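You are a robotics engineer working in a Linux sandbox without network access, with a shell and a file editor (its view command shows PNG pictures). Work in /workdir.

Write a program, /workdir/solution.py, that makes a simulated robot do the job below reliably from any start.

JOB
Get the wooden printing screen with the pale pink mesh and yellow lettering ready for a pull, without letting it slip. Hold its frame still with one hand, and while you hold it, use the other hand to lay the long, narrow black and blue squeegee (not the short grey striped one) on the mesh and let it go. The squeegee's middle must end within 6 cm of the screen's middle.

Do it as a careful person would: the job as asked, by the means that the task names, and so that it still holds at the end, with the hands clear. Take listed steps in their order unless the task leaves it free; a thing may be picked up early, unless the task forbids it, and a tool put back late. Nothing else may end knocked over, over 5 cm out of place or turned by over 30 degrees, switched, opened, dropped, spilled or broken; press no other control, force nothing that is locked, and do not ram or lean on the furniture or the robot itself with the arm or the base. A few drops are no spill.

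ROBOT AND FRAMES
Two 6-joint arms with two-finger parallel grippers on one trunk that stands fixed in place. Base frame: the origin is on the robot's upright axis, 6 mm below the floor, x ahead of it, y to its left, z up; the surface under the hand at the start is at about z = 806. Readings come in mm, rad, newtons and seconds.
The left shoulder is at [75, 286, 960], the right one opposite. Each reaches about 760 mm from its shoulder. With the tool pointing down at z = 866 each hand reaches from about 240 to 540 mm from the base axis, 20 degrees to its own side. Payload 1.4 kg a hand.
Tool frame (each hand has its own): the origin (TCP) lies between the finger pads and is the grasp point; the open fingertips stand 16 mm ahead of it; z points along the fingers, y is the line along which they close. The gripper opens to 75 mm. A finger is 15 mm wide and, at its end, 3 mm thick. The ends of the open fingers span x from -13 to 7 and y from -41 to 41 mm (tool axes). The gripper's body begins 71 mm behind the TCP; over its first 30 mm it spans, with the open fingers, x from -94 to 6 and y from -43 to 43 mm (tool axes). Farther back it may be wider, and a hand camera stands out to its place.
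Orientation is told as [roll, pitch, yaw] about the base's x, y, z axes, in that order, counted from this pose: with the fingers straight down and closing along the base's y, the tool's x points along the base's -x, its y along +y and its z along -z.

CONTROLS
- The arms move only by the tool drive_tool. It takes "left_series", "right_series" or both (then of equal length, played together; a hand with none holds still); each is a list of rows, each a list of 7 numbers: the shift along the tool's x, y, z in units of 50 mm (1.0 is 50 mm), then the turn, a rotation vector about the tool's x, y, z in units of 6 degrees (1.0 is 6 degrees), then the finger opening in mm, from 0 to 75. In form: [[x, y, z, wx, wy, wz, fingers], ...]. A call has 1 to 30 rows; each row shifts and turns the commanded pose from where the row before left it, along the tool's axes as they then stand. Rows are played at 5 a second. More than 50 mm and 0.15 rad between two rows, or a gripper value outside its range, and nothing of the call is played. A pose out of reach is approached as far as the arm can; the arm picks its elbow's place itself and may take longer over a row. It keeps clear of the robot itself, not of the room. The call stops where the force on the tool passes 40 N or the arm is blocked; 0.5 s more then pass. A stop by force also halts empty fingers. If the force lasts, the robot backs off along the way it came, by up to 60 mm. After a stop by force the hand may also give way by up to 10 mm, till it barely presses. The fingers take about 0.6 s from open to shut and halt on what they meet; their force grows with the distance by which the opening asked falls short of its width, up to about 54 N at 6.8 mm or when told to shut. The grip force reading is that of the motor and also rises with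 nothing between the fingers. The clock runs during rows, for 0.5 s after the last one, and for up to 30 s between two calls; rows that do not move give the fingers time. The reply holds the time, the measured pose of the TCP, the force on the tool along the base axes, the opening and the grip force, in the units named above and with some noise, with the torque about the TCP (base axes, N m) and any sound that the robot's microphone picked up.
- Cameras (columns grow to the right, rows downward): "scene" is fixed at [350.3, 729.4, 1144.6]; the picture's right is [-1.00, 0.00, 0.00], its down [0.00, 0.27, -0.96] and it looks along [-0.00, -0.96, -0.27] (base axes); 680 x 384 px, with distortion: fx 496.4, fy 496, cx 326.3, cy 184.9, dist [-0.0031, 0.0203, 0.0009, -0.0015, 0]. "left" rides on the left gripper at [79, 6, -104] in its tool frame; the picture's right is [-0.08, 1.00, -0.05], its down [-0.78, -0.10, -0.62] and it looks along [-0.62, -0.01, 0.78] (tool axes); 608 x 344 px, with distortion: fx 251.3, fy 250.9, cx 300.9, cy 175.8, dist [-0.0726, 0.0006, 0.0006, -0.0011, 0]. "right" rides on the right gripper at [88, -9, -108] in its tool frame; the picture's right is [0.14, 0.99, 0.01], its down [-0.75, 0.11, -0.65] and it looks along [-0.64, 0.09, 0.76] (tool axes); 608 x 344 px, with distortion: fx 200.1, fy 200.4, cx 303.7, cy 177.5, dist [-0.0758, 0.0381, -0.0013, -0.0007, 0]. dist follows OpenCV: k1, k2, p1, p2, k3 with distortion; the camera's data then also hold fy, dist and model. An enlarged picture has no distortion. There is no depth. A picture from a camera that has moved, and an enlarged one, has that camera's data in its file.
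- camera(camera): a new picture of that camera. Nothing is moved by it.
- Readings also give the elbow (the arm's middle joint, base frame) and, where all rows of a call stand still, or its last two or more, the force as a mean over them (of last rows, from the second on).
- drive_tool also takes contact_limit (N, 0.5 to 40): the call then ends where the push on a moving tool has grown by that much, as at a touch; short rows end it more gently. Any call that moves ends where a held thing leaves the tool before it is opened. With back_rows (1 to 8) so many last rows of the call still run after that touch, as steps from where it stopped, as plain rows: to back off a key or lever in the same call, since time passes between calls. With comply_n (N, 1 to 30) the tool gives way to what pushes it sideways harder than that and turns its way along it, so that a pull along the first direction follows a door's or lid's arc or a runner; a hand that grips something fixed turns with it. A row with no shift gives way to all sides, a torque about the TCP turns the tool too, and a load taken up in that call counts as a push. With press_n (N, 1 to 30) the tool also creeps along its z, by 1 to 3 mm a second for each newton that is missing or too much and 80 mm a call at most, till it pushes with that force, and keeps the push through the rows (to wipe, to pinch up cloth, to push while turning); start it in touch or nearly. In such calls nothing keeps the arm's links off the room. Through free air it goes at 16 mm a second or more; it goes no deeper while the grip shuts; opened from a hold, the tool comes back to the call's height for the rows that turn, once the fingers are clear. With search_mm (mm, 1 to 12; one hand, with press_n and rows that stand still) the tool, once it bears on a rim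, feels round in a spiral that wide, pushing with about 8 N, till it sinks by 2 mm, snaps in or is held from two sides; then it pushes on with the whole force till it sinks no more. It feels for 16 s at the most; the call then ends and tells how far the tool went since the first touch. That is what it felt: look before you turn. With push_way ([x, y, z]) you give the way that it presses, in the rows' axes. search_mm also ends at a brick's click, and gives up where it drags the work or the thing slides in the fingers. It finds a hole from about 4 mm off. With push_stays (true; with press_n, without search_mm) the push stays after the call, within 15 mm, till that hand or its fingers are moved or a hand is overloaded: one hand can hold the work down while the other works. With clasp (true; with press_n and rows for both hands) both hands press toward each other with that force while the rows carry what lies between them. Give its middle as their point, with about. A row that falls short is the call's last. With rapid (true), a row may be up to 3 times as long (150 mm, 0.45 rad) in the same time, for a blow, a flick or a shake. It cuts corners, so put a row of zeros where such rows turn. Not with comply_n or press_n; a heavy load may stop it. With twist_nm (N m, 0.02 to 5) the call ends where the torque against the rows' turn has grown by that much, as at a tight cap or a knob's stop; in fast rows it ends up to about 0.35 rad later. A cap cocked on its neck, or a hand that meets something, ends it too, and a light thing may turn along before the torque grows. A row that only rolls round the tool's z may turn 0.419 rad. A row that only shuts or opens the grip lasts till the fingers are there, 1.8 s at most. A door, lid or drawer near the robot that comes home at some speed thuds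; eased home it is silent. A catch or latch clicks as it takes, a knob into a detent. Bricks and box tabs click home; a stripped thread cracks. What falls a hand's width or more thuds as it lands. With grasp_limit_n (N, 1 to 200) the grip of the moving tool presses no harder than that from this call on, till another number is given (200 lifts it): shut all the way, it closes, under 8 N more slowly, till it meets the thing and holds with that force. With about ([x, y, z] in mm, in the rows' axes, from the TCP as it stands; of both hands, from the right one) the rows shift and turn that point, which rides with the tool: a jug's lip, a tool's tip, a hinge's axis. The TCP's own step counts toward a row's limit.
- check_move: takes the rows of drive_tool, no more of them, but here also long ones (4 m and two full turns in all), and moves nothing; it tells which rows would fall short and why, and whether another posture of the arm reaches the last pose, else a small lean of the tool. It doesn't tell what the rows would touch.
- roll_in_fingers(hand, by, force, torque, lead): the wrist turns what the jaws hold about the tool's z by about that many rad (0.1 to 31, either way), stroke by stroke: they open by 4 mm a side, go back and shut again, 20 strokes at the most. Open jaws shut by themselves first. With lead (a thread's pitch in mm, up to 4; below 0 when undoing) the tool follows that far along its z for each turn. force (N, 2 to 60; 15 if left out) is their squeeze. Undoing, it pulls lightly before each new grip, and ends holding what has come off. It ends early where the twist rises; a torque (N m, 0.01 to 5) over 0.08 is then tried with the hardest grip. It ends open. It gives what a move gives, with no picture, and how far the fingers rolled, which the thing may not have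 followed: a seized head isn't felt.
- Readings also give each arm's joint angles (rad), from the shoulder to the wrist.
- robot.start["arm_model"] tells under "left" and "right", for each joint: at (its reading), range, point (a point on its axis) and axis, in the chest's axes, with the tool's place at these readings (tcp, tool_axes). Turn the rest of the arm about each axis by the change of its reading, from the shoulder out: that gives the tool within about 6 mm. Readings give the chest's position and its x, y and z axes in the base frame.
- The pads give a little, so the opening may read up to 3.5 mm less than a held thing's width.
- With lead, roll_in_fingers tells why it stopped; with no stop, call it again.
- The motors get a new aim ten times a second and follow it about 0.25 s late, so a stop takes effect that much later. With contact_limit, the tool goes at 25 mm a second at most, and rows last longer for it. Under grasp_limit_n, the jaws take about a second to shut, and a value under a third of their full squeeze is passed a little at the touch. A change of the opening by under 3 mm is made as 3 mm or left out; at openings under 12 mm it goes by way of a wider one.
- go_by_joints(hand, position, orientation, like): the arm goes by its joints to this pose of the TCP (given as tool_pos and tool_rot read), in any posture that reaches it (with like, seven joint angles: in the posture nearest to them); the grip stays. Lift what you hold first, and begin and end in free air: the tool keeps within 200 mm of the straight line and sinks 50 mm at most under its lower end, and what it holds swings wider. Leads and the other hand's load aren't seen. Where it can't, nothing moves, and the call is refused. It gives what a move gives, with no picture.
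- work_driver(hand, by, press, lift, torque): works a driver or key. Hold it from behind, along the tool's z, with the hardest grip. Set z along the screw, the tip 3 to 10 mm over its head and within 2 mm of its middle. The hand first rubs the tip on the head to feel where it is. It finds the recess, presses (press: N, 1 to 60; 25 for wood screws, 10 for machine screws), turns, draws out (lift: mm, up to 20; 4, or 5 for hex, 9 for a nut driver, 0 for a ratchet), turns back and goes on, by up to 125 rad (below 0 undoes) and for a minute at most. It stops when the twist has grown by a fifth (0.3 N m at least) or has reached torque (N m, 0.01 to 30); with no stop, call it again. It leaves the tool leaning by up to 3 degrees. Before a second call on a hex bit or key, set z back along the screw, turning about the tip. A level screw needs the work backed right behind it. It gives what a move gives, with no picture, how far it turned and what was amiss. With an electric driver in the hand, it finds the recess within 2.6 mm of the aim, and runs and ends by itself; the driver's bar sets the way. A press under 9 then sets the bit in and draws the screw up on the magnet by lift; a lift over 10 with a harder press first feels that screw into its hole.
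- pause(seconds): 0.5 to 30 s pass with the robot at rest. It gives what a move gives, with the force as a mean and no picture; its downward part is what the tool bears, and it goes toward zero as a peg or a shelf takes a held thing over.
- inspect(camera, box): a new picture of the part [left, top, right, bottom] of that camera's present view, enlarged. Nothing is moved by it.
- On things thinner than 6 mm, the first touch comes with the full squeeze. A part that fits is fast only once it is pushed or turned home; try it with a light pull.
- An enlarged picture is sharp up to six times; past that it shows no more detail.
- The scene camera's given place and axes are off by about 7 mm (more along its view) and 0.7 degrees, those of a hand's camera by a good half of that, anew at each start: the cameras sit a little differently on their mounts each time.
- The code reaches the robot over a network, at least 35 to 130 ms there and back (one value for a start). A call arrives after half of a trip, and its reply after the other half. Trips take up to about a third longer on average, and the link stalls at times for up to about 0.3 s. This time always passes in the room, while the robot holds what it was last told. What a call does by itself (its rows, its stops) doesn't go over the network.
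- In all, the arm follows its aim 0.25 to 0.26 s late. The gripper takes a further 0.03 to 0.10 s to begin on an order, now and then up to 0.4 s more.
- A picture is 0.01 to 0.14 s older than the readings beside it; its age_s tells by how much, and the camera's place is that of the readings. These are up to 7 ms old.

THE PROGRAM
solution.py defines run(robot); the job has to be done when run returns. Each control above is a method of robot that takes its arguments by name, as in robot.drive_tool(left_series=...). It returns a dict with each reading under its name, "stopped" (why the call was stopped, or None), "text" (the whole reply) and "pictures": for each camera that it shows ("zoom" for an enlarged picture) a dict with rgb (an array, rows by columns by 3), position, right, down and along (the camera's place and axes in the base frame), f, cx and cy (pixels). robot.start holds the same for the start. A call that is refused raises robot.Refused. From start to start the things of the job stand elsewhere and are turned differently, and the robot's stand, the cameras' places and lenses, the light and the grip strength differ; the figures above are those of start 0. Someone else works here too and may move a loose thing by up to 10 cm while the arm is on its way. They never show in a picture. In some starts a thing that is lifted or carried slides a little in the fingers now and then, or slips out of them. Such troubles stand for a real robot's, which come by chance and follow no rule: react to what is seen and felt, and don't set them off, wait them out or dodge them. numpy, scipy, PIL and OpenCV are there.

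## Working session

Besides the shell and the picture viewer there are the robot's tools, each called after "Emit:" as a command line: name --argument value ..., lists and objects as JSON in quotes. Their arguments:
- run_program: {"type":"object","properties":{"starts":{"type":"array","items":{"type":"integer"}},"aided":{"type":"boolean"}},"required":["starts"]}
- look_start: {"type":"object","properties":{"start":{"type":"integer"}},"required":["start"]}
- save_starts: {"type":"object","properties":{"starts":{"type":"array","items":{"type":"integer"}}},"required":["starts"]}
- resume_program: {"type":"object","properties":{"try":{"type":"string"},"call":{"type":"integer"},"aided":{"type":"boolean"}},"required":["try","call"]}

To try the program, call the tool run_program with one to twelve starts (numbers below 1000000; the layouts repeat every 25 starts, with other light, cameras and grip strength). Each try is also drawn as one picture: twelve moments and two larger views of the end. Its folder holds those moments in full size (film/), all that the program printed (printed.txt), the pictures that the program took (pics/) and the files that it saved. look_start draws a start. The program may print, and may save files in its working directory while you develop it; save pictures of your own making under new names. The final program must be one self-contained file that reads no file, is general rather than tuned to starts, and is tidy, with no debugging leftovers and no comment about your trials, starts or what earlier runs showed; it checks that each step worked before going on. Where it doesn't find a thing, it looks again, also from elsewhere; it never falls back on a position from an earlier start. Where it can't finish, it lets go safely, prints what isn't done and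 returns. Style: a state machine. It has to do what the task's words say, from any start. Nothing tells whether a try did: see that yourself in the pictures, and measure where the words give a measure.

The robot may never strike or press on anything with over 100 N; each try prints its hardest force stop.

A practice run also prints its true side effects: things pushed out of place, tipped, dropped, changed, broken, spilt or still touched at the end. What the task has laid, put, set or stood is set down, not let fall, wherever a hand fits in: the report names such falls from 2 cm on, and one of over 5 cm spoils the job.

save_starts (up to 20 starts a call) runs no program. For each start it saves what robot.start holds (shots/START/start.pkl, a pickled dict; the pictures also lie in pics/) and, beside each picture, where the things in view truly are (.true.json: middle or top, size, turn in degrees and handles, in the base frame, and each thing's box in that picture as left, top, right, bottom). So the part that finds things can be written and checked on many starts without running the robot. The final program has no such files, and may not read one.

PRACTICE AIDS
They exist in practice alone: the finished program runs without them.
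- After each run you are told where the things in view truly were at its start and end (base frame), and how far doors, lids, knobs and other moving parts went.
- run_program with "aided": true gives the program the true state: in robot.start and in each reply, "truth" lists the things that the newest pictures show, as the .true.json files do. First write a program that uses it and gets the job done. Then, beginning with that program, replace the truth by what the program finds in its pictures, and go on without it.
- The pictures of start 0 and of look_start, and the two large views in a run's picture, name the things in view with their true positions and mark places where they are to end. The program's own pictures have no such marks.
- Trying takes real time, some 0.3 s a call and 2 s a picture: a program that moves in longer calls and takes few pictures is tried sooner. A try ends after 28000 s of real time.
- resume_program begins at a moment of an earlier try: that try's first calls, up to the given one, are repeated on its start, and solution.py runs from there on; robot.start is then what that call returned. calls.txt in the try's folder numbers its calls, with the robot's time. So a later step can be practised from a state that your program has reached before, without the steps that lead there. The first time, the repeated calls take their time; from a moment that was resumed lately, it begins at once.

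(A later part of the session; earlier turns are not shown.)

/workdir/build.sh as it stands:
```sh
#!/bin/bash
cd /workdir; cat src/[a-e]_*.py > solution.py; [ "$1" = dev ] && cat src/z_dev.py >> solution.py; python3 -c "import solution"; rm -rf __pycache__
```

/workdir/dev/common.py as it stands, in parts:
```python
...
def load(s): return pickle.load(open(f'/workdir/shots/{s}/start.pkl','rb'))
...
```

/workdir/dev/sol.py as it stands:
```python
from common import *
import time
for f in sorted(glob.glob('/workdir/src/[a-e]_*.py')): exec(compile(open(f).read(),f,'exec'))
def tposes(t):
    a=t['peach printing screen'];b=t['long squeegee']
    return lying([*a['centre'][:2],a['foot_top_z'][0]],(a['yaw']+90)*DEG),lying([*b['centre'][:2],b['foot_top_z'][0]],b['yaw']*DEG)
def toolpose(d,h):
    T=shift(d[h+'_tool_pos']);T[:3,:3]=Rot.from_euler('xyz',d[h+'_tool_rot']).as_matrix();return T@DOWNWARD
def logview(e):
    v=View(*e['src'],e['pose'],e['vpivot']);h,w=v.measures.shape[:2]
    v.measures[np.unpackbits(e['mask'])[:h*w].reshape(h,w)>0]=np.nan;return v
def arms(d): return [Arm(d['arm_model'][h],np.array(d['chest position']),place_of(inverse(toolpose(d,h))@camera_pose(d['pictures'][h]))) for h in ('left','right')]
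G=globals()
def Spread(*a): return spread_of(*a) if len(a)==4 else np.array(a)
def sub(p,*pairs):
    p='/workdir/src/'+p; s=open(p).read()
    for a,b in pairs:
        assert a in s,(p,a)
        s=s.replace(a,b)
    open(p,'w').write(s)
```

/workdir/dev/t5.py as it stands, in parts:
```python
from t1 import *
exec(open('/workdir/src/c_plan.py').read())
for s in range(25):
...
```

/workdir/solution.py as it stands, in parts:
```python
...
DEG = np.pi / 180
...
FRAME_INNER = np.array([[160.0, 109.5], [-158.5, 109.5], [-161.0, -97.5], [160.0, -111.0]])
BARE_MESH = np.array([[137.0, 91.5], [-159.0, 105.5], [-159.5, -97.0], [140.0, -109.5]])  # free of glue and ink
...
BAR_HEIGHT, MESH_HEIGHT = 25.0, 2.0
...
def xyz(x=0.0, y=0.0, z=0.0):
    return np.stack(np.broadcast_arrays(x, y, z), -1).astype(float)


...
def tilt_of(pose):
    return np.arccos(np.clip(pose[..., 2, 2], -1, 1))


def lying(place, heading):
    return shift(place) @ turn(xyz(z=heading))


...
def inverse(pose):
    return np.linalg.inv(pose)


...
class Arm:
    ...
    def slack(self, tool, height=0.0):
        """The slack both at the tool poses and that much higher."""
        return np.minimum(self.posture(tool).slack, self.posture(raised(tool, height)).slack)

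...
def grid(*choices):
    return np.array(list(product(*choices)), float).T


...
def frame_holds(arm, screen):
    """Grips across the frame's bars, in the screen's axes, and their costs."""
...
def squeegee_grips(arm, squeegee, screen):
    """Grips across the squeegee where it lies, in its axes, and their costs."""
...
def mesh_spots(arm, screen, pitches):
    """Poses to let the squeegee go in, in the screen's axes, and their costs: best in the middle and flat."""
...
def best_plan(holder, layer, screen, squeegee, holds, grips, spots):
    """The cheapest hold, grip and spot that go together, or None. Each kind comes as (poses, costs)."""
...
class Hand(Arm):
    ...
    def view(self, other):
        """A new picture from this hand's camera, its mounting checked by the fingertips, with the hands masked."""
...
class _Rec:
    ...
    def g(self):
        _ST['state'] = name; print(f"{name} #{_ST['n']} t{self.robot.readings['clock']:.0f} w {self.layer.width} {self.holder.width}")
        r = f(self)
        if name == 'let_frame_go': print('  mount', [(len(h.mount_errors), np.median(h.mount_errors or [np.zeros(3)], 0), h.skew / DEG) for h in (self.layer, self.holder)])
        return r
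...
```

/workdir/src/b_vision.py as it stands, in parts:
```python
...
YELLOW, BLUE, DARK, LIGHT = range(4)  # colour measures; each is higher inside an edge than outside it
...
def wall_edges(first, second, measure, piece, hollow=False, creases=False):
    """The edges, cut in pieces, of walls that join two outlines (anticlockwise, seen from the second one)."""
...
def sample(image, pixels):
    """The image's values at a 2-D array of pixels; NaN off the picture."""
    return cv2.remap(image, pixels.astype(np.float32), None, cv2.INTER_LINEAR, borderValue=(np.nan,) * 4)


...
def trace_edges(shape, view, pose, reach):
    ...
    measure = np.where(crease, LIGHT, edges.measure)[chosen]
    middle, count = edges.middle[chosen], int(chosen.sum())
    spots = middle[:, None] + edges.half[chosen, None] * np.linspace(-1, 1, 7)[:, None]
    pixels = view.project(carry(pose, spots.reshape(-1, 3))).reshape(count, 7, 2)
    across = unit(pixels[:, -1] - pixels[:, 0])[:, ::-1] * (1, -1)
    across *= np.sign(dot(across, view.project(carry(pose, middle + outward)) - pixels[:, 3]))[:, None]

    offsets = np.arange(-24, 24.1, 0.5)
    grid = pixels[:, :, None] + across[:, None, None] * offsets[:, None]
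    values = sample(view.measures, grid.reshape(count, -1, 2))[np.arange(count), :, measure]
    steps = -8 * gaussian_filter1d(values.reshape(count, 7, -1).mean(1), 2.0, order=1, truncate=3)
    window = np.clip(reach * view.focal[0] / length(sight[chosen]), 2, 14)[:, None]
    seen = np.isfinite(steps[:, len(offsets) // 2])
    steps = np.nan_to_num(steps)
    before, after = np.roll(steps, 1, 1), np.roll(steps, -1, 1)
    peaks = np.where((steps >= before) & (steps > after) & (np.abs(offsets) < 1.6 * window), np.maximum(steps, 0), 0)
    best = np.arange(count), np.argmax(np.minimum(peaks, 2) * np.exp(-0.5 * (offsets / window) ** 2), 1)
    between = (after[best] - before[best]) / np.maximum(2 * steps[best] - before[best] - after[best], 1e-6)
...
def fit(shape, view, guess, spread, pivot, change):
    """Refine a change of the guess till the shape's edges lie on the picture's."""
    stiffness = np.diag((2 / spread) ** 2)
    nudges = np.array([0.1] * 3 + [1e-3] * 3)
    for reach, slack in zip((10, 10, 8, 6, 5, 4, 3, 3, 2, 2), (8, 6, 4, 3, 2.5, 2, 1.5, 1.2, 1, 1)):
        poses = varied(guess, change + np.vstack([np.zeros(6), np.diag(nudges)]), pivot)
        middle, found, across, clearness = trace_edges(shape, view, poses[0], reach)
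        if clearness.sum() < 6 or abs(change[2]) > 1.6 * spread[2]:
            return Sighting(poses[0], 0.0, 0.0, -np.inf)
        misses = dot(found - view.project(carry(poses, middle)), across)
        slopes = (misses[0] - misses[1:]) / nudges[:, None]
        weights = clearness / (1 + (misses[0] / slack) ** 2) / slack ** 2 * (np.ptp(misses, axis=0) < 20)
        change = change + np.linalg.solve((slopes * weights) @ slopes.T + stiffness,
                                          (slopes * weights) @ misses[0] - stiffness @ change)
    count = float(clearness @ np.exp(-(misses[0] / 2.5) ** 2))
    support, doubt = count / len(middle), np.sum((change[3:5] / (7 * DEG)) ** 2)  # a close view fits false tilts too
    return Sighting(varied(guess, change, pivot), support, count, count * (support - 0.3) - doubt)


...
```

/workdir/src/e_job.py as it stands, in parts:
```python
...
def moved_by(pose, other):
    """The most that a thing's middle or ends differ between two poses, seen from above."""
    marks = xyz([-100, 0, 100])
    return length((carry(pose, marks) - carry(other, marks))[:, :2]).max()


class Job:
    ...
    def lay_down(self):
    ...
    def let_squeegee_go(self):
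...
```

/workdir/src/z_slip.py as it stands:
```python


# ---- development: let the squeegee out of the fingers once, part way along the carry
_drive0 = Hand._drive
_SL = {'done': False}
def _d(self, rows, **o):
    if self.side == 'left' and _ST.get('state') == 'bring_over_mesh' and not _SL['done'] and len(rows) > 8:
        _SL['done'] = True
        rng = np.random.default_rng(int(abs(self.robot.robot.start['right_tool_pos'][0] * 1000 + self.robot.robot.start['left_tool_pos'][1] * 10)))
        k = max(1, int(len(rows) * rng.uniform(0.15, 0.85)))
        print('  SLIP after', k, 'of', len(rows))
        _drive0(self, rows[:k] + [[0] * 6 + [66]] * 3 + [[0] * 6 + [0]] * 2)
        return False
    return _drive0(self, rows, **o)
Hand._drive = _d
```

Emit:
run_program --starts '[344,469,494,519,544,569]' --aided true

```text
start 344: the program ran to its end; ended at 99 s after 50 calls; force stops 0; side effects: none; picture: runs/019_start344/film.png
truly, at the start (base frame, mm): peach printing screen middle [556.0, -143.0, 813.0], turned 92.0 degrees; long squeegee middle [416.0, 120.0, 811.0], turned -83.0 degrees
truly, at the end (base frame, mm): peach printing screen middle [555.0, -143.0, 813.0], turned 92.0 degrees; long squeegee middle [548.0, -145.0, 814.0], turned -25.0 degrees; inky rag middle [789.0, -502.0, 807.0], its own corners [[813.0, -480.0, 801.0], [886.0, -536.0, 801.0], [830.0, -545.0, 802.0], [735.0, -424.0, 802.0]], 55% lying open; cotton test cloth middle [501.0, 574.0, 801.0], its own corners [[360.0, 686.0, 801.0], [368.0, 465.0, 801.0], [628.0, 473.0, 803.0], [619.0, 693.0, 805.0]], 100% lying open
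13 states; The squeegee's middle is 15 mm from the screen's. Done: the squeegee lies in the middle of the mesh and both hands are clear.

start 469: the program ran to its end; ended at 100 s after 53 calls; force stops 0; side effects: none; picture: runs/019_start469/film.png
truly, at the start (base frame, mm): peach printing screen middle [556.0, -143.0, 813.0], turned 92.0 degrees; long squeegee middle [416.0, 120.0, 811.0], turned -83.0 degrees
truly, at the end (base frame, mm): peach printing screen middle [560.0, -151.0, 813.0], turned 89.0 degrees; long squeegee middle [544.0, -139.0, 814.0], turned -25.0 degrees; inky rag middle [789.0, -502.0, 807.0], its own corners [[813.0, -480.0, 801.0], [886.0, -536.0, 801.0], [830.0, -545.0, 802.0], [735.0, -424.0, 802.0]], 55% lying open; cotton test cloth middle [501.0, 574.0, 801.0], its own corners [[360.0, 686.0, 801.0], [368.0, 465.0, 801.0], [628.0, 473.0, 803.0], [619.0, 693.0, 805.0]], 100% lying open
13 states; The squeegee's middle is 25 mm from the screen's. Done: the squeegee lies in the middle of the mesh and both hands are clear.

start 494: the program ran to its end; ended at 97 s after 52 calls; force stops 0; side effects: none; picture: runs/019_start494/film.png
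truly, at the start (base frame, mm): peach printing screen middle [556.0, -143.0, 813.0], turned 92.0 degrees; long squeegee middle [416.0, 120.0, 811.0], turned -83.0 degrees
truly, at the end (base frame, mm): peach printing screen middle [556.0, -143.0, 813.0], turned 92.0 degrees; long squeegee middle [551.0, -137.0, 814.0], turned -24.0 degrees; inky rag middle [789.0, -502.0, 807.0], its own corners [[813.0, -480.0, 801.0], [886.0, -536.0, 801.0], [830.0, -545.0, 802.0], [735.0, -424.0, 802.0]], 55% lying open; cotton test cloth middle [501.0, 574.0, 801.0], its own corners [[360.0, 686.0, 801.0], [368.0, 465.0, 801.0], [628.0, 473.0, 803.0], [619.0, 693.0, 805.0]], 100% lying open
13 states; The squeegee's middle is 13 mm from the screen's. Done: the squeegee lies in the middle of the mesh and both hands are clear.

start 519: the program ran to its end; ended at 98 s after 52 calls; force stops 0; side effects: none; picture: runs/019_start519/film.png
truly, at the start (base frame, mm): peach printing screen middle [556.0, -143.0, 813.0], turned 92.0 degrees; long squeegee middle [416.0, 120.0, 811.0], turned -83.0 degrees
truly, at the end (base frame, mm): peach printing screen middle [555.0, -143.0, 813.0], turned 92.0 degrees; long squeegee middle [547.0, -143.0, 814.0], turned -24.0 degrees; inky rag middle [789.0, -502.0, 807.0], its own corners [[813.0, -480.0, 801.0], [886.0, -536.0, 801.0], [830.0, -545.0, 802.0], [735.0, -424.0, 802.0]], 55% lying open; cotton test cloth middle [501.0, 574.0, 801.0], its own corners [[360.0, 686.0, 801.0], [368.0, 465.0, 801.0], [628.0, 473.0, 803.0], [619.0, 693.0, 805.0]], 100% lying open
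13 states; The squeegee's middle is 16 mm from the screen's. Done: the squeegee lies in the middle of the mesh and both hands are clear.

start 544: the program ran to its end; ended at 110 s after 58 calls; force stops 0; side effects: none; picture: runs/019_start544/film.png
truly, at the start (base frame, mm): peach printing screen middle [556.0, -143.0, 813.0], turned 92.0 degrees; long squeegee middle [416.0, 120.0, 811.0], turned -83.0 degrees
truly, at the end (base frame, mm): peach printing screen middle [556.0, -143.0, 813.0], turned 92.0 degrees; long squeegee middle [546.0, -142.0, 814.0], turned -24.0 degrees; inky rag middle [789.0, -502.0, 807.0], its own corners [[813.0, -480.0, 801.0], [886.0, -536.0, 801.0], [830.0, -545.0, 802.0], [735.0, -424.0, 802.0]], 55% lying open; cotton test cloth middle [501.0, 574.0, 801.0], its own corners [[360.0, 686.0, 801.0], [368.0, 465.0, 801.0], [628.0, 473.0, 803.0], [619.0, 693.0, 805.0]], 100% lying open
14 states; The squeegee's middle is 16 mm from the screen's. Done: the squeegee lies in the middle of the mesh and both hands are clear.

start 569: the program ran to its end; ended at 97 s after 52 calls; force stops 0; side effects: none; picture: runs/019_start569/film.png
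truly, at the start (base frame, mm): peach printing screen middle [556.0, -143.0, 813.0], turned 92.0 degrees; long squeegee middle [416.0, 120.0, 811.0], turned -83.0 degrees
truly, at the end (base frame, mm): peach printing screen middle [555.0, -144.0, 813.0], turned 92.0 degrees; long squeegee middle [552.0, -137.0, 814.0], turned -24.0 degrees; inky rag middle [789.0, -502.0, 807.0], its own corners [[813.0, -480.0, 801.0], [886.0, -536.0, 801.0], [830.0, -545.0, 802.0], [735.0, -424.0, 802.0]], 55% lying open; cotton test cloth middle [501.0, 574.0, 801.0], its own corners [[360.0, 686.0, 801.0], [368.0, 465.0, 801.0], [628.0, 473.0, 803.0], [619.0, 693.0, 805.0]], 100% lying open
13 states; The squeegee's middle is 11 mm from the screen's. Done: the squeegee lies in the middle of the mesh and both hands are clear.
```

```bash
cd /workdir && for r in runs/019_*; do echo $r; grep -E "^[a-z]|TRUE peach|grip r" $r/trace.txt | cut -c1-80 | awk '/^[a-z]/{s=$1;next}{print s, $0}'; done; cat runs/019_start469/reads.txt | sed 's/\.0,/,/g; s/, /,/g' | sed -n 8,16p| cut -c1-150
```

```text
runs/019_start344
grip_frame   TRUE peach [555.0, -144.0, 813.0] 92.0 0 [800.0, 826.0]
grip_frame   grip r (0,) 26.9 18.4 [-2.7, -2.0, 0.2] z 822.7 7.0s
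grip_frame   grip r (0,) 26.6 28.8 [-0.3, 0.1, 0.3] z 822.8 1.4s
let_frame_go   TRUE peach [555.0, -143.0, 813.0] 92.0 0 [800.0, 826.0]
let_frame_go   grip r (75.0,) 74.9 0.0 [-2.4, 0.0, 0.0] z 822.7 1.8s
runs/019_start469
grip_frame   grip r (0,) 26.6 15.6 [-3.8, -1.4, 0.3] z 824.1 6.9s
grip_frame   grip r (0,) 26.6 29.2 [-2.0, -1.1, 1.9] z 824.1 1.3s
reach_for_squeegee   TRUE peach [555.0, -143.0, 813.0] 92.0 0 [800.0, 825.0]
lay_down   TRUE peach [559.0, -152.0, 814.0] 89.0 0 [800.0, 827.0]
lay_down   TRUE peach [560.0, -152.0, 814.0] 89.0 0 [800.0, 827.0]
let_squeegee_go   TRUE peach [560.0, -151.0, 814.0] 89.0 0 [800.0, 827.0]
let_frame_go   TRUE peach [560.0, -151.0, 813.0] 89.0 0 [800.0, 825.0]
let_frame_go   grip r (75.0,) 74.9 0.0 [-2.9, -1.3, 0.2] z 822.7 1.8s
runs/019_start494
grip_frame   grip r (0,) 26.9 16.1 [-1.0, -0.2, 0.3] z 825.2 4.5s
grip_frame   grip r (0,) 26.5 28.6 [0.5, 0.6, 2.1] z 825.1 1.3s
grip_squeegee   TRUE peach [555.0, -143.0, 813.0] 92.0 0 [800.0, 826.0]
let_squeegee_go   TRUE peach [556.0, -143.0, 813.0] 92.0 0 [800.0, 825.0]
let_frame_go   grip r (75.0,) 74.5 0.2 [-0.3, 0.2, 0.1] z 825.6 1.8s
runs/019_start519
grip_frame   grip r (0,) 26.6 15.4 [-1.3, -0.3, 0.1] z 821.5 6.4s
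grip_frame   grip r (0,) 26.6 28.8 [-3.8, -0.8, -0.2] z 821.6 1.4s
reach_for_squeegee   TRUE peach [555.0, -143.0, 813.0] 92.0 0 [800.0, 826.0]
let_frame_go   grip r (75.0,) 75.0 0.1 [-5.0, -0.7, 0.8] z 821.7 1.7s
runs/019_start544
grip_frame   grip r (0,) 26.5 15.1 [0.0, -0.1, 0.5] z 822.8 6.7s
grip_frame   grip r (0,) 26.2 28.9 [0.7, -1.0, -0.8] z 822.8 1.3s
let_frame_go   grip r (75.0,) 75.0 0.0 [-3.8, -0.1, 0.5] z 822.5 1.8s
runs/019_start569
grip_frame   TRUE peach [555.0, -144.0, 813.0] 92.0 0 [800.0, 826.0]
grip_frame   grip r (0,) 26.2 14.1 [-6.3, -1.1, 0.1] z 820.6 4.7s
grip_frame   grip r (0,) 26.2 29.4 [1.9, -1.3, 1.1] z 820.6 1.4s
let_frame_go   grip r (75.0,) 74.9 0.0 [0.9, 0.6, 0.4] z 820.0 1.6s
11 drive 24.3 R [523.7,-265.5,868.9] [-0.061,-0.196,0.059] F[9.6,0.6,-0.5] w74.9 g0.1 L [330.6,218.8,1000.1] w74.9 S [556,-143,813.0] 92.0 *
12 pause 25.3 R [523.6,-265,868.7] [-0.061,-0.196,0.061] F[6.5,0.3,0.8] w74.9 g0.1 L [330.6,218.8,1000.1] w74.9 S [556,-143,813.0] 92.0 *
14 drive 29.9 R [526.7,-264.8,838.7] [-0.061,-0.216,0.054] F[1.8,-0.1,1.9] w74.9 g0.1 L [330.6,218.8,1000.1] w74.9 S [556,-143,813.0] 92.0 *
15 drive 31.0 R [524.6,-265.3,825.9] [-0.061,-0.197,0.054] F[1.7,-0.1,0.7] w74.9 g0.1 L [330.6,218.8,1000.1] w74.9 S [556,-143,813.0] 92.0 *
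16 pause 32.1 R [524.5,-265.3,825.8] [-0.061,-0.195,0.054] F[-0.7,-0.8,1.6] w74.9 g0.1 L [330.6,218.8,1000.1] w74.9 S [556,-143,813.0] 92.0 *
18 drive 39.0 R [523.5,-264.8,824.1] [-0.06,-0.187,0.054] F[-3.8,-1.4,0.3] w26.6 g15.6 L [330.6,218.8,1000.1] w74.9 S [556,-143,813.0] 92.0 *
19 drive 40.3 R [523.5,-265.1,824.1] [-0.06,-0.187,0.052] F[-2,-1.1,1.9] w26.6 g29.2 L [330.6,218.8,1000.1] w74.9 S [556,-143,813.0] 92.0 *
20 drive 45.3 R [523.5,-265.1,824.1] [-0.058,-0.186,0.052] F[-3.4,-0.1,0.3] w26.2 g29.0 L [416.5,189.2,925.7] w74.9 S [555,-143,813.0] 92.0 *
21 pause 46.4 R [523.5,-265,824.1] [-0.058,-0.186,0.052] F[-4,-0.8,1.5] w26.2 g28.7 L [416.5,189.2,925.8] w74.9 S [555,-143,813.0] 92.0 *
```

```bash
cd /workdir/dev && export OMP_NUM_THREADS=1 && cat > ed.py <<'E'
from sol import *
sub('c_plan.py',("""    \"\"\"Grips across the frame's bars, in the screen's axes, and their costs.\"\"\"""","""    \"\"\"Grips across the frame's bars, in the screen's axes, and their costs. A slight roll bears the far side down.\"\"\""""))
E
python3 ed.py; cd ..; ./build.sh; awk 'length>120{print FILENAME":"FNR": "length": "$0}' src/[a-e]_*.py; python3 -m pyflakes solution.py 2>&1 | head; python3 - <<'E'
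import re,ast
s=open('/workdir/solution.py').read(); t=ast.parse(s)
names=set()
for n in ast.walk(t):
    if isinstance(n,(ast.FunctionDef,ast.ClassDef)): names.add(n.name)
    if isinstance(n,ast.Name) and isinstance(n.ctx,ast.Store): names.add(n.id)
    if isinstance(n,ast.Attribute) and isinstance(n.ctx,ast.Store): names.add(n.attr)
    if isinstance(n,ast.alias): names.add(n.asname or n.name)
    if isinstance(n,ast.arg): names.add(n.arg)
print([n for n in names if len(re.findall(r'\b'+n+r'\b',s))<2])
E
cat src/e_job.py
```

```text
src/b_vision.py:48: 121:     edges += wall_edges(xyz(*BARE_MESH.T, MESH_HEIGHT), xyz(*FRAME_INNER.T) + top, YELLOW, 22, hollow=True, creases=True)
python3.13: No module named pyflakes
[]
# ---------------------------------------------------------------- the job

BAR_WIDTHS, SQUEEGEE_WIDTHS = (15, 31), (43, 59)  # openings at which the fingers have hold of each
GUARD = {"contact_limit": 26}  # above the joints' friction
SQUEEGEE_BODY = xyz(*grid(np.linspace(-114, 114, 21), (-22, 0, 22)), SQUEEGEE_HEIGHT / 2)
SLIDE = np.array([20, 3, 8, 0.7 * DEG, 25 * DEG, 2 * DEG])  # how the squeegee can shift and turn between the pads
WORK_MIDDLE = lying((450, 0, TABLE_Z), 0)
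LOOKOUTS = [(330, 220, 1000), (400, 400, 980), (420, 150, 980), (250, 300, 1000)]  # y is toward the hand's own side
GOAL_DISTANCE = 54.0  # between the middles, with room for the cameras' error


def levelled(pose, pivot):
    """The pose of a thing known to lie flat, with its seeming tilt taken as the camera's; and that correction."""
    correction = turn_about(pivot, np.cross(pose[:3, 2], UP))
    return lying(place_of(correction @ pose), heading_of(correction @ pose)), correction


def slid_to_height(pose, view, height):
    """The pose of a thing whose height is known, with its seeming distance from the camera put right."""
    sight = place_of(pose) - place_of(view.pose)
    return shift(sight * (height - place_of(pose)[2]) / sight[2]) @ pose


def moved_by(pose, other):
    """The most that a thing's middle or ends differ between two poses, seen from above."""
    marks = xyz([-100, 0, 100])
    return length((carry(pose, marks) - carry(other, marks))[:, :2]).max()


class Job:
    """A state machine: each state is a method that gives the next state, or None at the end."""

    MOST_VISITS = 9

    def __init__(self, robot):
        self.robot, self.refused = Link(robot), robot.Refused
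        self.scene_gains = colour_gains(robot.start["pictures"]["scene"]["rgb"])
        self.holder, self.layer = Hand(self.robot, "right"), Hand(self.robot, "left")
        self.screen = self.squeegee = self.plan = None
        self.trouble = None

    def run(self):
        state, visits = self.find_screen, Counter()
        while state:
            visits[state] += 1
            if visits[state] > self.MOST_VISITS and not self.trouble:
                state = self.fail(f"the step '{state.__name__.replace('_', ' ')}' keeps going wrong")
            try:
                state = state()
            except self.refused as refusal:
                state = None if self.trouble else self.fail(f"the robot refused a call ({refusal})")
        print(f"Not done: the squeegee was not laid in the middle of the held screen, as {self.trouble}."
              if self.trouble else "Done: the squeegee lies in the middle of the mesh and both hands are clear.")

    def fail(self, trouble):
        self.trouble = trouble
        return self.give_up

    # ------------------------------------------------------------ looking

    def hand_view(self, hand):
        return hand.view(self.layer if hand is self.holder else self.holder)

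    def scene_view(self):
        picture = self.robot.picture("scene")
        view = View(picture, self.scene_gains, camera_pose(picture), np.array(picture["position"]))
        for hand in (self.holder, self.layer):
            view.hide_balls(hand.balls(hand.pose), Arm.RADII)
        return view

    def go_to_lookout(self, hand, index=0):
        x, y, z = LOOKOUTS[index]
        hand.rise_to(TABLE_Z + LOOK_HEIGHT)
        hand.move(hand.within_reach(shift((x, y * np.sign(hand.base[1]), z)) @ turn(xyz(y=-10 * DEG)) @ DOWNWARD, 12))

    def look_from(self, hand, lookout):
        self.go_to_lookout(hand, lookout)
        return self.hand_view(hand)

    def look_at(self, place):
        self.layer.move(self.layer.viewpoint(place, self.holder.balls(self.holder.pose)))
        return self.hand_view(self.layer)

    def see_screen(self, view, hand, guess, flat, heading, least=20):
        """The screen's pose in this view, or None. A good sighting also levels the view and its hand's axes."""
        sighting = locate(SCREEN, view, guess, spread_of(flat, 20, (6 if hand else 1.5) * DEG, heading), view.pivot)
        if sighting.support < 0.64 or sighting.count < least:
            return None
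        screen, correction = levelled(sighting.pose, view.pivot)
        view.pose = correction @ view.pose
        if hand:
            hand.skew = rotation_of(correction @ turn(hand.skew))
        return screen

    def see_screen_again(self, view, hand):
        return self.see_screen(view, hand, self.screen, 45, 9 * DEG, least=28)

    def see_squeegee(self, view, guess, flat, heading):
        """The loose squeegee's pose in this view, or None. It is taken to lie flat unless it is over a bar."""
        pivot = view.pivot
        sighting = locate(SQUEEGEE, view, self.on_table(guess), spread_of(flat, 18, 4 * DEG, heading), pivot)
        if self.rests_on_frame(sighting.pose):
            if moved_by(sighting.pose, guess) > 40:
                guess = raised(self.on_table(sighting.pose), BAR_HEIGHT / 2)
            pivot = place_of(guess)
            sighting = locate(SQUEEGEE, view, guess, spread_of(45, 22, 22 * DEG, np.pi), pivot)
        if sighting.support < 0.74 or sighting.count < 18:
            return None
        return sighting.pose if self.rests_on_frame(sighting.pose) else levelled(sighting.pose, pivot)[0]

    def on_table(self, pose):
        return lying((*place_of(pose)[:2], place_of(self.screen)[2]), heading_of(pose))

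    def rests_on_frame(self, squeegee):
        return gap_to_bars(self.screen, carry(squeegee, SQUEEGEE_BODY)).min() < 0

    def see_squeegee_in_hand(self, view):
        """Update the plan's grip by how the squeegee sits in the fingers now, and mask it in the view."""
        tool, grip = self.layer.pose, self.plan.grip
        sighting = locate(SQUEEGEE, view.in_axes_of(tool @ inverse(grip)), np.eye(4), SLIDE, carry(grip, [PINCH])[0])
        if sighting.support > 0.74 and sighting.count > 12:
            self.plan = self.plan._replace(grip=inverse(sighting.pose) @ grip)
        view.hide_balls(carry(tool @ inverse(self.plan.grip), SQUEEGEE_BODY), np.full(len(SQUEEGEE_BODY), 14))

    def replan(self):
        """Choose anew all that isn't yet in a hand. False if nothing can be reached."""
        holder, layer = self.holder, self.layer
        holds = only(self.plan.hold) if holder.holds(BAR_WIDTHS) else frame_holds(holder, self.screen)
        if layer.holds(SQUEEGEE_WIDTHS):
            grips, spots = only(self.plan.grip), mesh_spots(layer, self.screen, np.arange(-21, 22, 7) * DEG)
        else:
            grips, spots = squeegee_grips(layer, self.squeegee, self.screen), mesh_spots(layer, self.screen, [0])
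        plan = best_plan(holder, layer, self.screen, self.squeegee, holds, grips, spots)
        self.plan = plan or self.plan
        return plan is not None

    # ------------------------------------------------------------ states

    def find_screen(self):
        for lookout in (None, *range(len(LOOKOUTS)), None):
            hand = None if lookout is None else self.holder
            if lookout == 0:
                self.go_to_lookout(self.layer)
            view = self.look_from(hand, lookout) if hand else self.scene_view()
            screen = self.see_screen(view, hand, shift(xyz(y=-100)) @ WORK_MIDDLE, 290, np.pi, least=50)
            if screen is not None and has_pale_mesh(view, screen):
                self.screen = screen
                return self.find_squeegee
        return self.fail("the screen is nowhere to be seen")

    def find_squeegee(self):
        for lookout in (*range(len(LOOKOUTS)), None):
            hand = None if lookout is None else self.layer
            view = self.look_from(hand, lookout) if hand else self.scene_view()
            self.see_screen_again(view, hand)
            self.squeegee = self.see_squeegee(view, shift(xyz(y=130)) @ WORK_MIDDLE, 360, np.pi)
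            if self.squeegee is not None:
                return self.reach_for_squeegee if self.holder.holds(BAR_WIDTHS) else self.reach_for_frame
        return self.fail("the squeegee is nowhere to be seen")

    def reach_for_frame(self):
        """Bring the open fingers down astride a bar in steps, looking before each: the screen may get moved."""
        hand = self.holder
        if not self.replan():
            return self.fail("the hands can't reach both things")
        hand.rise_to(place_of(self.screen)[2] + LOOK_HEIGHT)
        hand.move(hand.within_reach(raised(self.screen @ self.plan.hold, LOOK_HEIGHT), 10))
        for height in (HOVER_HEIGHT, 0):
            screen = self.see_screen(self.hand_view(hand), hand, self.screen, 125, 35 * DEG)
            if screen is None:
                self.go_to_lookout(hand)
                return self.find_screen
            moved, self.screen = moved_by(screen, self.screen), screen
            hold = screen @ self.plan.hold
            if moved > (50 if height else 25) or hand.slack(hold, HOVER_HEIGHT) < 4:
                return self.reach_for_frame
            hand.settle(raised(hold, HOVER_HEIGHT), 4)
        return self.grip_frame if hand.settle(hold, 3, tries=2, **GUARD) < 8 else self.reach_for_frame

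    def grip_frame(self):
        """Centre the fingers on the bar, so that shutting them doesn't drag the screen."""
        hand = self.holder
        screen = self.see_screen(self.hand_view(hand), hand, self.screen, 25, 6 * DEG, least=14)
        if screen is None or moved_by(screen, self.screen) > 15:
            return self.reach_for_frame
        self.screen = raised(screen, place_of(self.screen)[2] - place_of(screen)[2])
        beside = place_of(inverse(hand.pose) @ self.screen @ self.plan.hold)[1]
        hand.settle(hand.pose @ shift(xyz(y=beside)), 1.5, tries=2)
        hand.grip(0, grasp_limit_n=16)
        if hand.holds(BAR_WIDTHS):
            hand.grip(0, grasp_limit_n=32)
            return self.reach_for_squeegee
        hand.grip(OPEN)
        return self.reach_for_frame

    def reach_for_squeegee(self):
        """Bring the open fingers down astride the squeegee in steps, looking before each."""
        hand = self.layer
        if not self.replan():
            return self.fail("the squeegee is out of reach")
        hand.rise_to(place_of(self.screen)[2] + LOOK_HEIGHT)
        hand.move(hand.within_reach(raised(self.squeegee @ self.plan.grip, LOOK_HEIGHT), 10))
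        for height in (HOVER_HEIGHT, 0):
            view = self.hand_view(hand)
            self.see_screen_again(view, hand)
            squeegee = self.see_squeegee(view, self.squeegee, 125, np.pi)
            if squeegee is None:
                return self.find_squeegee
            moved, self.squeegee = moved_by(squeegee, self.squeegee), squeegee
            grip = squeegee @ self.plan.grip
            if moved > (45 if height else 25) or hand.slack(grip, HOVER_HEIGHT) < 0:
                return self.reach_for_squeegee
            hand.settle(raised(grip, HOVER_HEIGHT), 3.5)
        hand.move(raised(grip, 28), **GUARD)
        return self.grip_squeegee if hand.settle(raised(grip, 8), 3.5, **GUARD) < 9 else self.reach_for_squeegee

    def grip_squeegee(self):
        hand = self.layer
        squeegee = self.see_squeegee(self.hand_view(hand), self.squeegee, 40, 20 * DEG)
        if squeegee is None or moved_by(squeegee, self.squeegee) > 18:
            return self.reach_for_squeegee
        if self.rests_on_frame(self.squeegee):
            hand.settle(raised(self.squeegee @ self.plan.grip, -3), 2.5, **GUARD)
        else:
            self.squeegee = squeegee
            hand.touch_down(10)
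        hand.grip(0)
        if hand.holds(SQUEEGEE_WIDTHS):
            return self.lift
        hand.grip(OPEN)
        return self.reach_for_squeegee

    def lift(self):
        hand = self.layer
        beside_plan = place_of(inverse(self.squeegee) @ hand.pose) - place_of(self.plan.grip)
        self.plan = self.plan._replace(grip=shift(beside_plan * (1, 0, 0)) @ self.plan.grip)
        hand.settle(raised(hand.pose, CARRY_HEIGHT), 6, tries=2)
        return self.bring_over_mesh

    def bring_over_mesh(self):
        """Carry the squeegee low over the frame to its spot; again, till a picture shows it over the spot."""
        hand = self.layer
        view = self.hand_view(hand)
        if not hand.holds(SQUEEGEE_WIDTHS):
            return self.recover_squeegee
        self.see_squeegee_in_hand(view)
        screen = self.see_screen_again(view, hand)
        if screen is not None and hand.distance_to(screen) < 160:
            self.screen = screen
        self.squeegee = hand.pose @ inverse(self.plan.grip)
        now = inverse(self.screen) @ self.squeegee
        if moved_by(now, self.plan.spot) < 20 and tilt_of(inverse(self.plan.spot) @ now) < 7 * DEG \
                and hand.slack(self.screen @ self.plan.spot @ self.plan.grip) > 0:
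            return self.lay_down
        if not self.replan():
            return self.fail("the middle of the screen is out of reach")
        over = raised(self.screen @ self.plan.spot @ self.plan.grip, CARRY_HEIGHT)
        hand.rise_to(hand.height + CARRY_HEIGHT - 5 - lowest_point(now))
        hand.move(over, speed=90)
        return self.bring_over_mesh

    def lay_down(self):
        hand = self.layer
        goal = self.screen @ self.plan.spot @ self.plan.grip
        for height in (36, 22, 10):
            hand.settle(raised(goal, height), 6, tries=2, **GUARD)
            if not hand.holds(SQUEEGEE_WIDTHS):
                return self.recover_squeegee
        hand.touch_down(hand.height - place_of(goal)[2])
        if hand.height - place_of(goal)[2] > 13:
            hand.rise_to(place_of(goal)[2] + CARRY_HEIGHT)
            return self.bring_over_mesh
        return self.let_squeegee_go

    def let_squeegee_go(self):
        hand = self.layer
        hand.grip(OPEN)
        if hand.width < SQUEEGEE_WIDTHS[1]:
            return self.let_squeegee_go
        hand.rise_to(hand.height + HOVER_HEIGHT)
        if self.holder.holds(BAR_WIDTHS):
            return self.check_result
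        self.holder.grip(OPEN)
        self.go_to_lookout(self.holder)
        return self.find_screen

    def check_result(self):
        """Measure the squeegee against the screen in one picture, while the frame is still held."""
        hand = self.layer
        for lookout in (None, 2, 0):
            view = self.look_at(place_of(self.screen)) if lookout is None else self.look_from(hand, lookout)
            screen = self.see_screen_again(view, hand)
            if screen is None:
                continue
            self.screen = screen
            self.squeegee = self.see_squeegee(view, screen @ self.plan.spot, 100, np.pi)
            if self.squeegee is not None:
                spot = inverse(screen) @ slid_to_height(self.squeegee, view, place_of(screen)[2] + MESH_HEIGHT)
                print(f"The squeegee's middle is {length(place_of(spot)[:2]):.0f} mm from the screen's.")
                in_place = length(place_of(spot)[:2]) < GOAL_DISTANCE and room_on_mesh(spot) > -3
                return self.let_frame_go if in_place else self.reach_for_squeegee
        return self.find_squeegee

    def recover_squeegee(self):
        """The squeegee has left the fingers: look for it below the hand."""
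        hand = self.layer
        below = self.on_table(hand.pose @ inverse(self.plan.grip))
        hand.rise_to(hand.height + HOVER_HEIGHT)
        hand.grip(OPEN)
        view = self.look_at(place_of(below))
        self.see_screen_again(view, hand)
        self.squeegee = self.see_squeegee(view, below, 150, np.pi)
        return self.find_squeegee if self.squeegee is None else self.reach_for_squeegee

    def let_frame_go(self):
        self.go_to_lookout(self.layer)
        self.holder.grip(OPEN)
        if self.holder.width < 2 * BAR_WIDTHS[1] and not self.trouble:
            return self.let_frame_go
        self.holder.rise_to(TABLE_Z + LOOK_HEIGHT + 40)
        return None

    def give_up(self):
        """Set the squeegee down if it is in the fingers, then clear the hands."""
        hand = self.layer
        if hand.opening == 0 and hand.width > 10:
            hand.touch_down(hand.height - place_of(self.screen)[2])
        hand.grip(OPEN)
        return self.let_frame_go


def run(robot):
    Job(robot).run()
```

```bash
cd /workdir/dev && export OMP_NUM_THREADS=1 && cat > ed.py <<'E'
from sol import *
sub('b_vision.py',("""    edges += wall_edges(xyz(*BARE_MESH.T, MESH_HEIGHT), xyz(*FRAME_INNER.T) + top, YELLOW, 22, hollow=True, creases=True)
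""","""    edges += wall_edges(xyz(*BARE_MESH.T, MESH_HEIGHT), xyz(*FRAME_INNER.T) + top, YELLOW, 22,
                        hollow=True, creases=True)
"""),
("""    grid = pixels[:, :, None] + across[:, None, None] * offsets[:, None]
    values = sample(view.measures, grid.reshape""","""    lines = pixels[:, :, None] + across[:, None, None] * offsets[:, None]
    values = sample(view.measures, lines.reshape"""),
("  # a close view fits false tilts too","  # small tilts are the likelier"))
sub('e_job.py',("GOAL_DISTANCE = 54.0","GOAL_DISTANCE = 52.0"),
("""        \"\"\"Centre the fingers on the bar, so that shutting them doesn't drag the screen.\"\"\"""","""        \"\"\"Centre the fingers on the bar and shut them gently, so as not to drag the screen; then hold it firmly.\"\"\""""),
("""        if moved_by(now, self.plan.spot) < 20 and tilt_of(inverse(self.plan.spot) @ now) < 7 * DEG \\
                and hand.slack(self.screen @ self.plan.spot @ self.plan.grip) > 0:
""","""        lined_up = moved_by(now, self.plan.spot) < 20 and tilt_of(inverse(self.plan.spot) @ now) < 7 * DEG
        if lined_up and hand.slack(self.screen @ self.plan.spot @ self.plan.grip) > 0:
"""),
("""    def lay_down(self):
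""","""    def lay_down(self):
        \"\"\"Lower the squeegee in steps till the mesh bears it.\"\"\"
"""),
("""    def let_squeegee_go(self):
""","""    def let_squeegee_go(self):
        \"\"\"Open and rise. If the frame has got out of the other hand meanwhile, the job begins again.\"\"\"
"""),
("""        print(f"Not done: the squeegee was not laid in the middle of the held screen, as {self.trouble}."
""","""        print(f"Not done: laying the squeegee in the middle of the held screen, because {self.trouble}."
"""))
E
python3 ed.py; cat > t3.py <<'E'
from sol import *
d=pickle.load(open('../shots/3/start.pkl','rb')); l,r=arms(d)
scr=lying((450,-200,800),0)
for q,s in ((lying((900,286,800),0),scr),(lying((595,286,800),90*DEG),scr),(lying((450,200,800),0),lying((1200,-200,800),0)),(lying((450,200,800),0),scr)):
    t=time.process_time(); g=squeegee_grips(l,q,s); p=best_plan(r,l,s,q,frame_holds(r,s),g,mesh_spots(l,s,[0])); print(len(g[0]),p is not None,round(time.process_time()-t,1))
E
python3 t3.py; cd ..; ./build.sh dev && cat src/z_slip.py >> solution.py && echo built
```

```text
0 False 0.0
100 True 1.8
200 False 0.9
200 True 2.0
built
```

Emit:
run_program --starts '[420,436,444,441,500,501,502,503]' --aided true

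```text
start 420: the program ran to its end; ended at 158 s after 88 calls; force stops 0; side effects: none; picture: runs/020_start420/film.png
truly, at the start (base frame, mm): peach printing screen middle [493.0, -165.0, 814.0], turned -75.0 degrees; long squeegee middle [497.0, 180.0, 812.0], turned 147.0 degrees
truly, at the end (base frame, mm): peach printing screen middle [493.0, -165.0, 814.0], turned -75.0 degrees; long squeegee middle [488.0, -168.0, 814.0], turned 168.0 degrees; inky rag middle [762.0, -349.0, 808.0], its own corners [[785.0, -326.0, 802.0], [858.0, -382.0, 802.0], [803.0, -391.0, 803.0], [706.0, -271.0, 803.0]], 55% lying open
19 states; The squeegee's middle is 6 mm from the screen's. Done: the squeegee lies in the middle of the mesh and both hands are clear.

start 436: the program ran to its end; ended at 152 s after 80 calls; force stops 0; side effects: none; picture: runs/020_start436/film.png
truly, at the start (base frame, mm): peach printing screen middle [540.0, -122.0, 804.0], turned -63.0 degrees; long squeegee middle [489.0, 103.0, 802.0], turned -178.0 degrees
truly, at the end (base frame, mm): peach printing screen middle [540.0, -122.0, 804.0], turned -63.0 degrees; long squeegee middle [539.0, -114.0, 804.0], turned -172.0 degrees; inky rag middle [804.0, -378.0, 798.0], its own corners [[827.0, -354.0, 792.0], [902.0, -407.0, 792.0], [847.0, -418.0, 793.0], [746.0, -302.0, 793.0]], 55% lying open
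19 states; The squeegee's middle is 5 mm from the screen's. Done: the squeegee lies in the middle of the mesh and both hands are clear.

start 444: the program ran to its end; ended at 155 s after 77 calls; force stops 0; side effects: none; picture: runs/020_start444/film.png
truly, at the start (base frame, mm): peach printing screen middle [556.0, -143.0, 813.0], turned 92.0 degrees; long squeegee middle [416.0, 120.0, 811.0], turned -83.0 degrees
truly, at the end (base frame, mm): peach printing screen middle [555.0, -143.0, 813.0], turned 92.0 degrees; long squeegee middle [545.0, -144.0, 814.0], turned -25.0 degrees; inky rag middle [789.0, -502.0, 807.0], its own corners [[813.0, -480.0, 801.0], [886.0, -536.0, 801.0], [830.0, -545.0, 802.0], [735.0, -424.0, 802.0]], 55% lying open; cotton test cloth middle [501.0, 574.0, 801.0], its own corners [[360.0, 686.0, 801.0], [368.0, 465.0, 801.0], [628.0, 473.0, 803.0], [619.0, 693.0, 805.0]], 100% lying open
19 states; The squeegee's middle is 19 mm from the screen's. Done: the squeegee lies in the middle of the mesh and both hands are clear.

start 441: the program ran to its end; ended at 160 s after 87 calls; force stops 0; side effects: none; picture: runs/020_start441/film.png
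truly, at the start (base frame, mm): peach printing screen middle [530.0, -191.0, 811.0], turned -118.0 degrees; long squeegee middle [528.0, 223.0, 810.0], turned -108.0 degrees
truly, at the end (base frame, mm): peach printing screen middle [531.0, -190.0, 811.0], turned -118.0 degrees; long squeegee middle [525.0, -164.0, 812.0], turned 135.0 degrees; inky rag middle [771.0, -450.0, 805.0], its own corners [[797.0, -429.0, 799.0], [864.0, -492.0, 799.0], [809.0, -496.0, 800.0], [723.0, -367.0, 801.0]], 55% lying open
19 states; The squeegee's middle is 26 mm from the screen's. Done: the squeegee lies in the middle of the mesh and both hands are clear.

start 500: the program ran to its end; ended at 194 s after 101 calls; force stops 0; side effects: none; picture: runs/020_start500/film.png
truly, at the start (base frame, mm): peach printing screen middle [377.0, -131.0, 818.0], turned -96.0 degrees; long squeegee middle [450.0, 100.0, 817.0], turned 145.0 degrees; inky rag middle [570.0, -422.0, 812.0], its own corners [[597.0, -403.0, 806.0], [660.0, -471.0, 806.0], [604.0, -471.0, 807.0], [529.0, -335.0, 807.0]], 55% lying open
truly, at the end (base frame, mm): peach printing screen middle [378.0, -130.0, 818.0], turned -96.0 degrees; long squeegee middle [384.0, -123.0, 819.0], turned 166.0 degrees; inky rag middle [570.0, -422.0, 812.0], its own corners [[597.0, -403.0, 806.0], [660.0, -471.0, 806.0], [604.0, -471.0, 807.0], [529.0, -335.0, 807.0]], 55% lying open; ink spatula middle [758.0, -428.0, 908.0], turned 12.0 degrees; ink tub middle [780.0, -442.0, 856.0], turned -97.0 degrees; inky plastic bag middle [780.0, -442.0, 839.0]; sponge middle [697.0, 222.0, 816.0]; sponge middle [716.0, 211.0, 836.0]; blank transfer sheet middle [855.0, -272.0, 806.0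], its own corners [[723.0, -160.0, 806.0], [700.0, -349.0, 806.0], [988.0, -383.0, 806.0], [1011.0, -194.0, 806.0]], 100% lying open; transfer offcut middle [540.0, -674.0, 806.0], its own corners [[459.0, -622.0, 806.0], [443.0, -676.0, 806.0], [621.0, -726.0, 806.0], [637.0, -672.0, 806.0]], 100% lying open
24 states; The squeegee's middle is 11 mm from the screen's. Done: the squeegee lies in the middle of the mesh and both hands are clear.

start 501: the program ran to its end; ended at 161 s after 87 calls; force stops 0; side effects: none; picture: runs/020_start501/film.png
truly, at the start (base frame, mm): peach printing screen middle [470.0, -135.0, 818.0], turned 84.0 degrees; long squeegee middle [452.0, 146.0, 817.0], turned 47.0 degrees
truly, at the end (base frame, mm): peach printing screen middle [467.0, -137.0, 818.0], turned 85.0 degrees; long squeegee middle [466.0, -123.0, 819.0], turned -23.0 degrees; inky rag middle [734.0, -352.0, 812.0], its own corners [[758.0, -330.0, 806.0], [830.0, -387.0, 806.0], [775.0, -395.0, 807.0], [680.0, -273.0, 808.0]], 55% lying open; ink spatula middle [921.0, -330.0, 908.0], turned 21.0 degrees; transfer offcut middle [742.0, -606.0, 806.0], its own corners [[654.0, -567.0, 806.0], [646.0, -622.0, 806.0], [830.0, -646.0, 806.0], [837.0, -590.0, 806.0]], 100% lying open
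20 states; The squeegee's middle is 13 mm from the screen's. Done: the squeegee lies in the middle of the mesh and both hands are clear.

start 502: the program ran to its end; ended at 153 s after 78 calls; force stops 0; side effects: peach screen is still touched; picture: runs/020_start502/film.png
truly, at the start (base frame, mm): peach printing screen middle [384.0, -58.0, 807.0], turned 40.0 degrees; long squeegee middle [334.0, 354.0, 805.0], turned -81.0 degrees; inky rag middle [614.0, -426.0, 801.0], its own corners [[639.0, -404.0, 795.0], [708.0, -465.0, 795.0], [653.0, -471.0, 796.0], [563.0, -345.0, 796.0]], 55% lying open; sponge middle [669.0, 228.0, 804.0]; sponge middle [688.0, 220.0, 825.0]
truly, at the end (base frame, mm): peach printing screen middle [382.0, -57.0, 807.0], turned 40.0 degrees; long squeegee middle [388.0, -42.0, 808.0], turned -41.0 degrees; inky rag middle [614.0, -426.0, 801.0], its own corners [[639.0, -404.0, 795.0], [708.0, -465.0, 795.0], [653.0, -471.0, 796.0], [563.0, -345.0, 796.0]], 55% lying open; sponge middle [669.0, 228.0, 804.0]; ink spatula middle [801.0, -411.0, 896.0], turned 18.0 degrees; sponge middle [688.0, 220.0, 825.0]; ink tub middle [825.0, -423.0, 845.0], turned -90.0 degrees; inky plastic bag middle [824.0, -423.0, 828.0]
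19 states; The squeegee's middle is 17 mm from the screen's. Done: the squeegee lies in the middle of the mesh and both hands are clear.

start 503: the program ran to its end; ended at 182 s after 93 calls; force stops 0; side effects: none; picture: runs/020_start503/film.png
truly, at the start (base frame, mm): peach printing screen middle [490.0, -189.0, 811.0], turned 116.0 degrees; long squeegee middle [511.0, 193.0, 810.0], turned 92.0 degrees
truly, at the end (base frame, mm): peach printing screen middle [489.0, -189.0, 811.0], turned 116.0 degrees; long squeegee middle [474.0, -175.0, 812.0], turned -172.0 degrees; inky rag middle [734.0, -422.0, 806.0], its own corners [[760.0, -401.0, 799.0], [828.0, -463.0, 799.0], [772.0, -468.0, 800.0], [686.0, -340.0, 800.0]], 55% lying open
20 states; The squeegee's middle is 16 mm from the screen's. Done: the squeegee lies in the middle of the mesh and both hands are clear.
```

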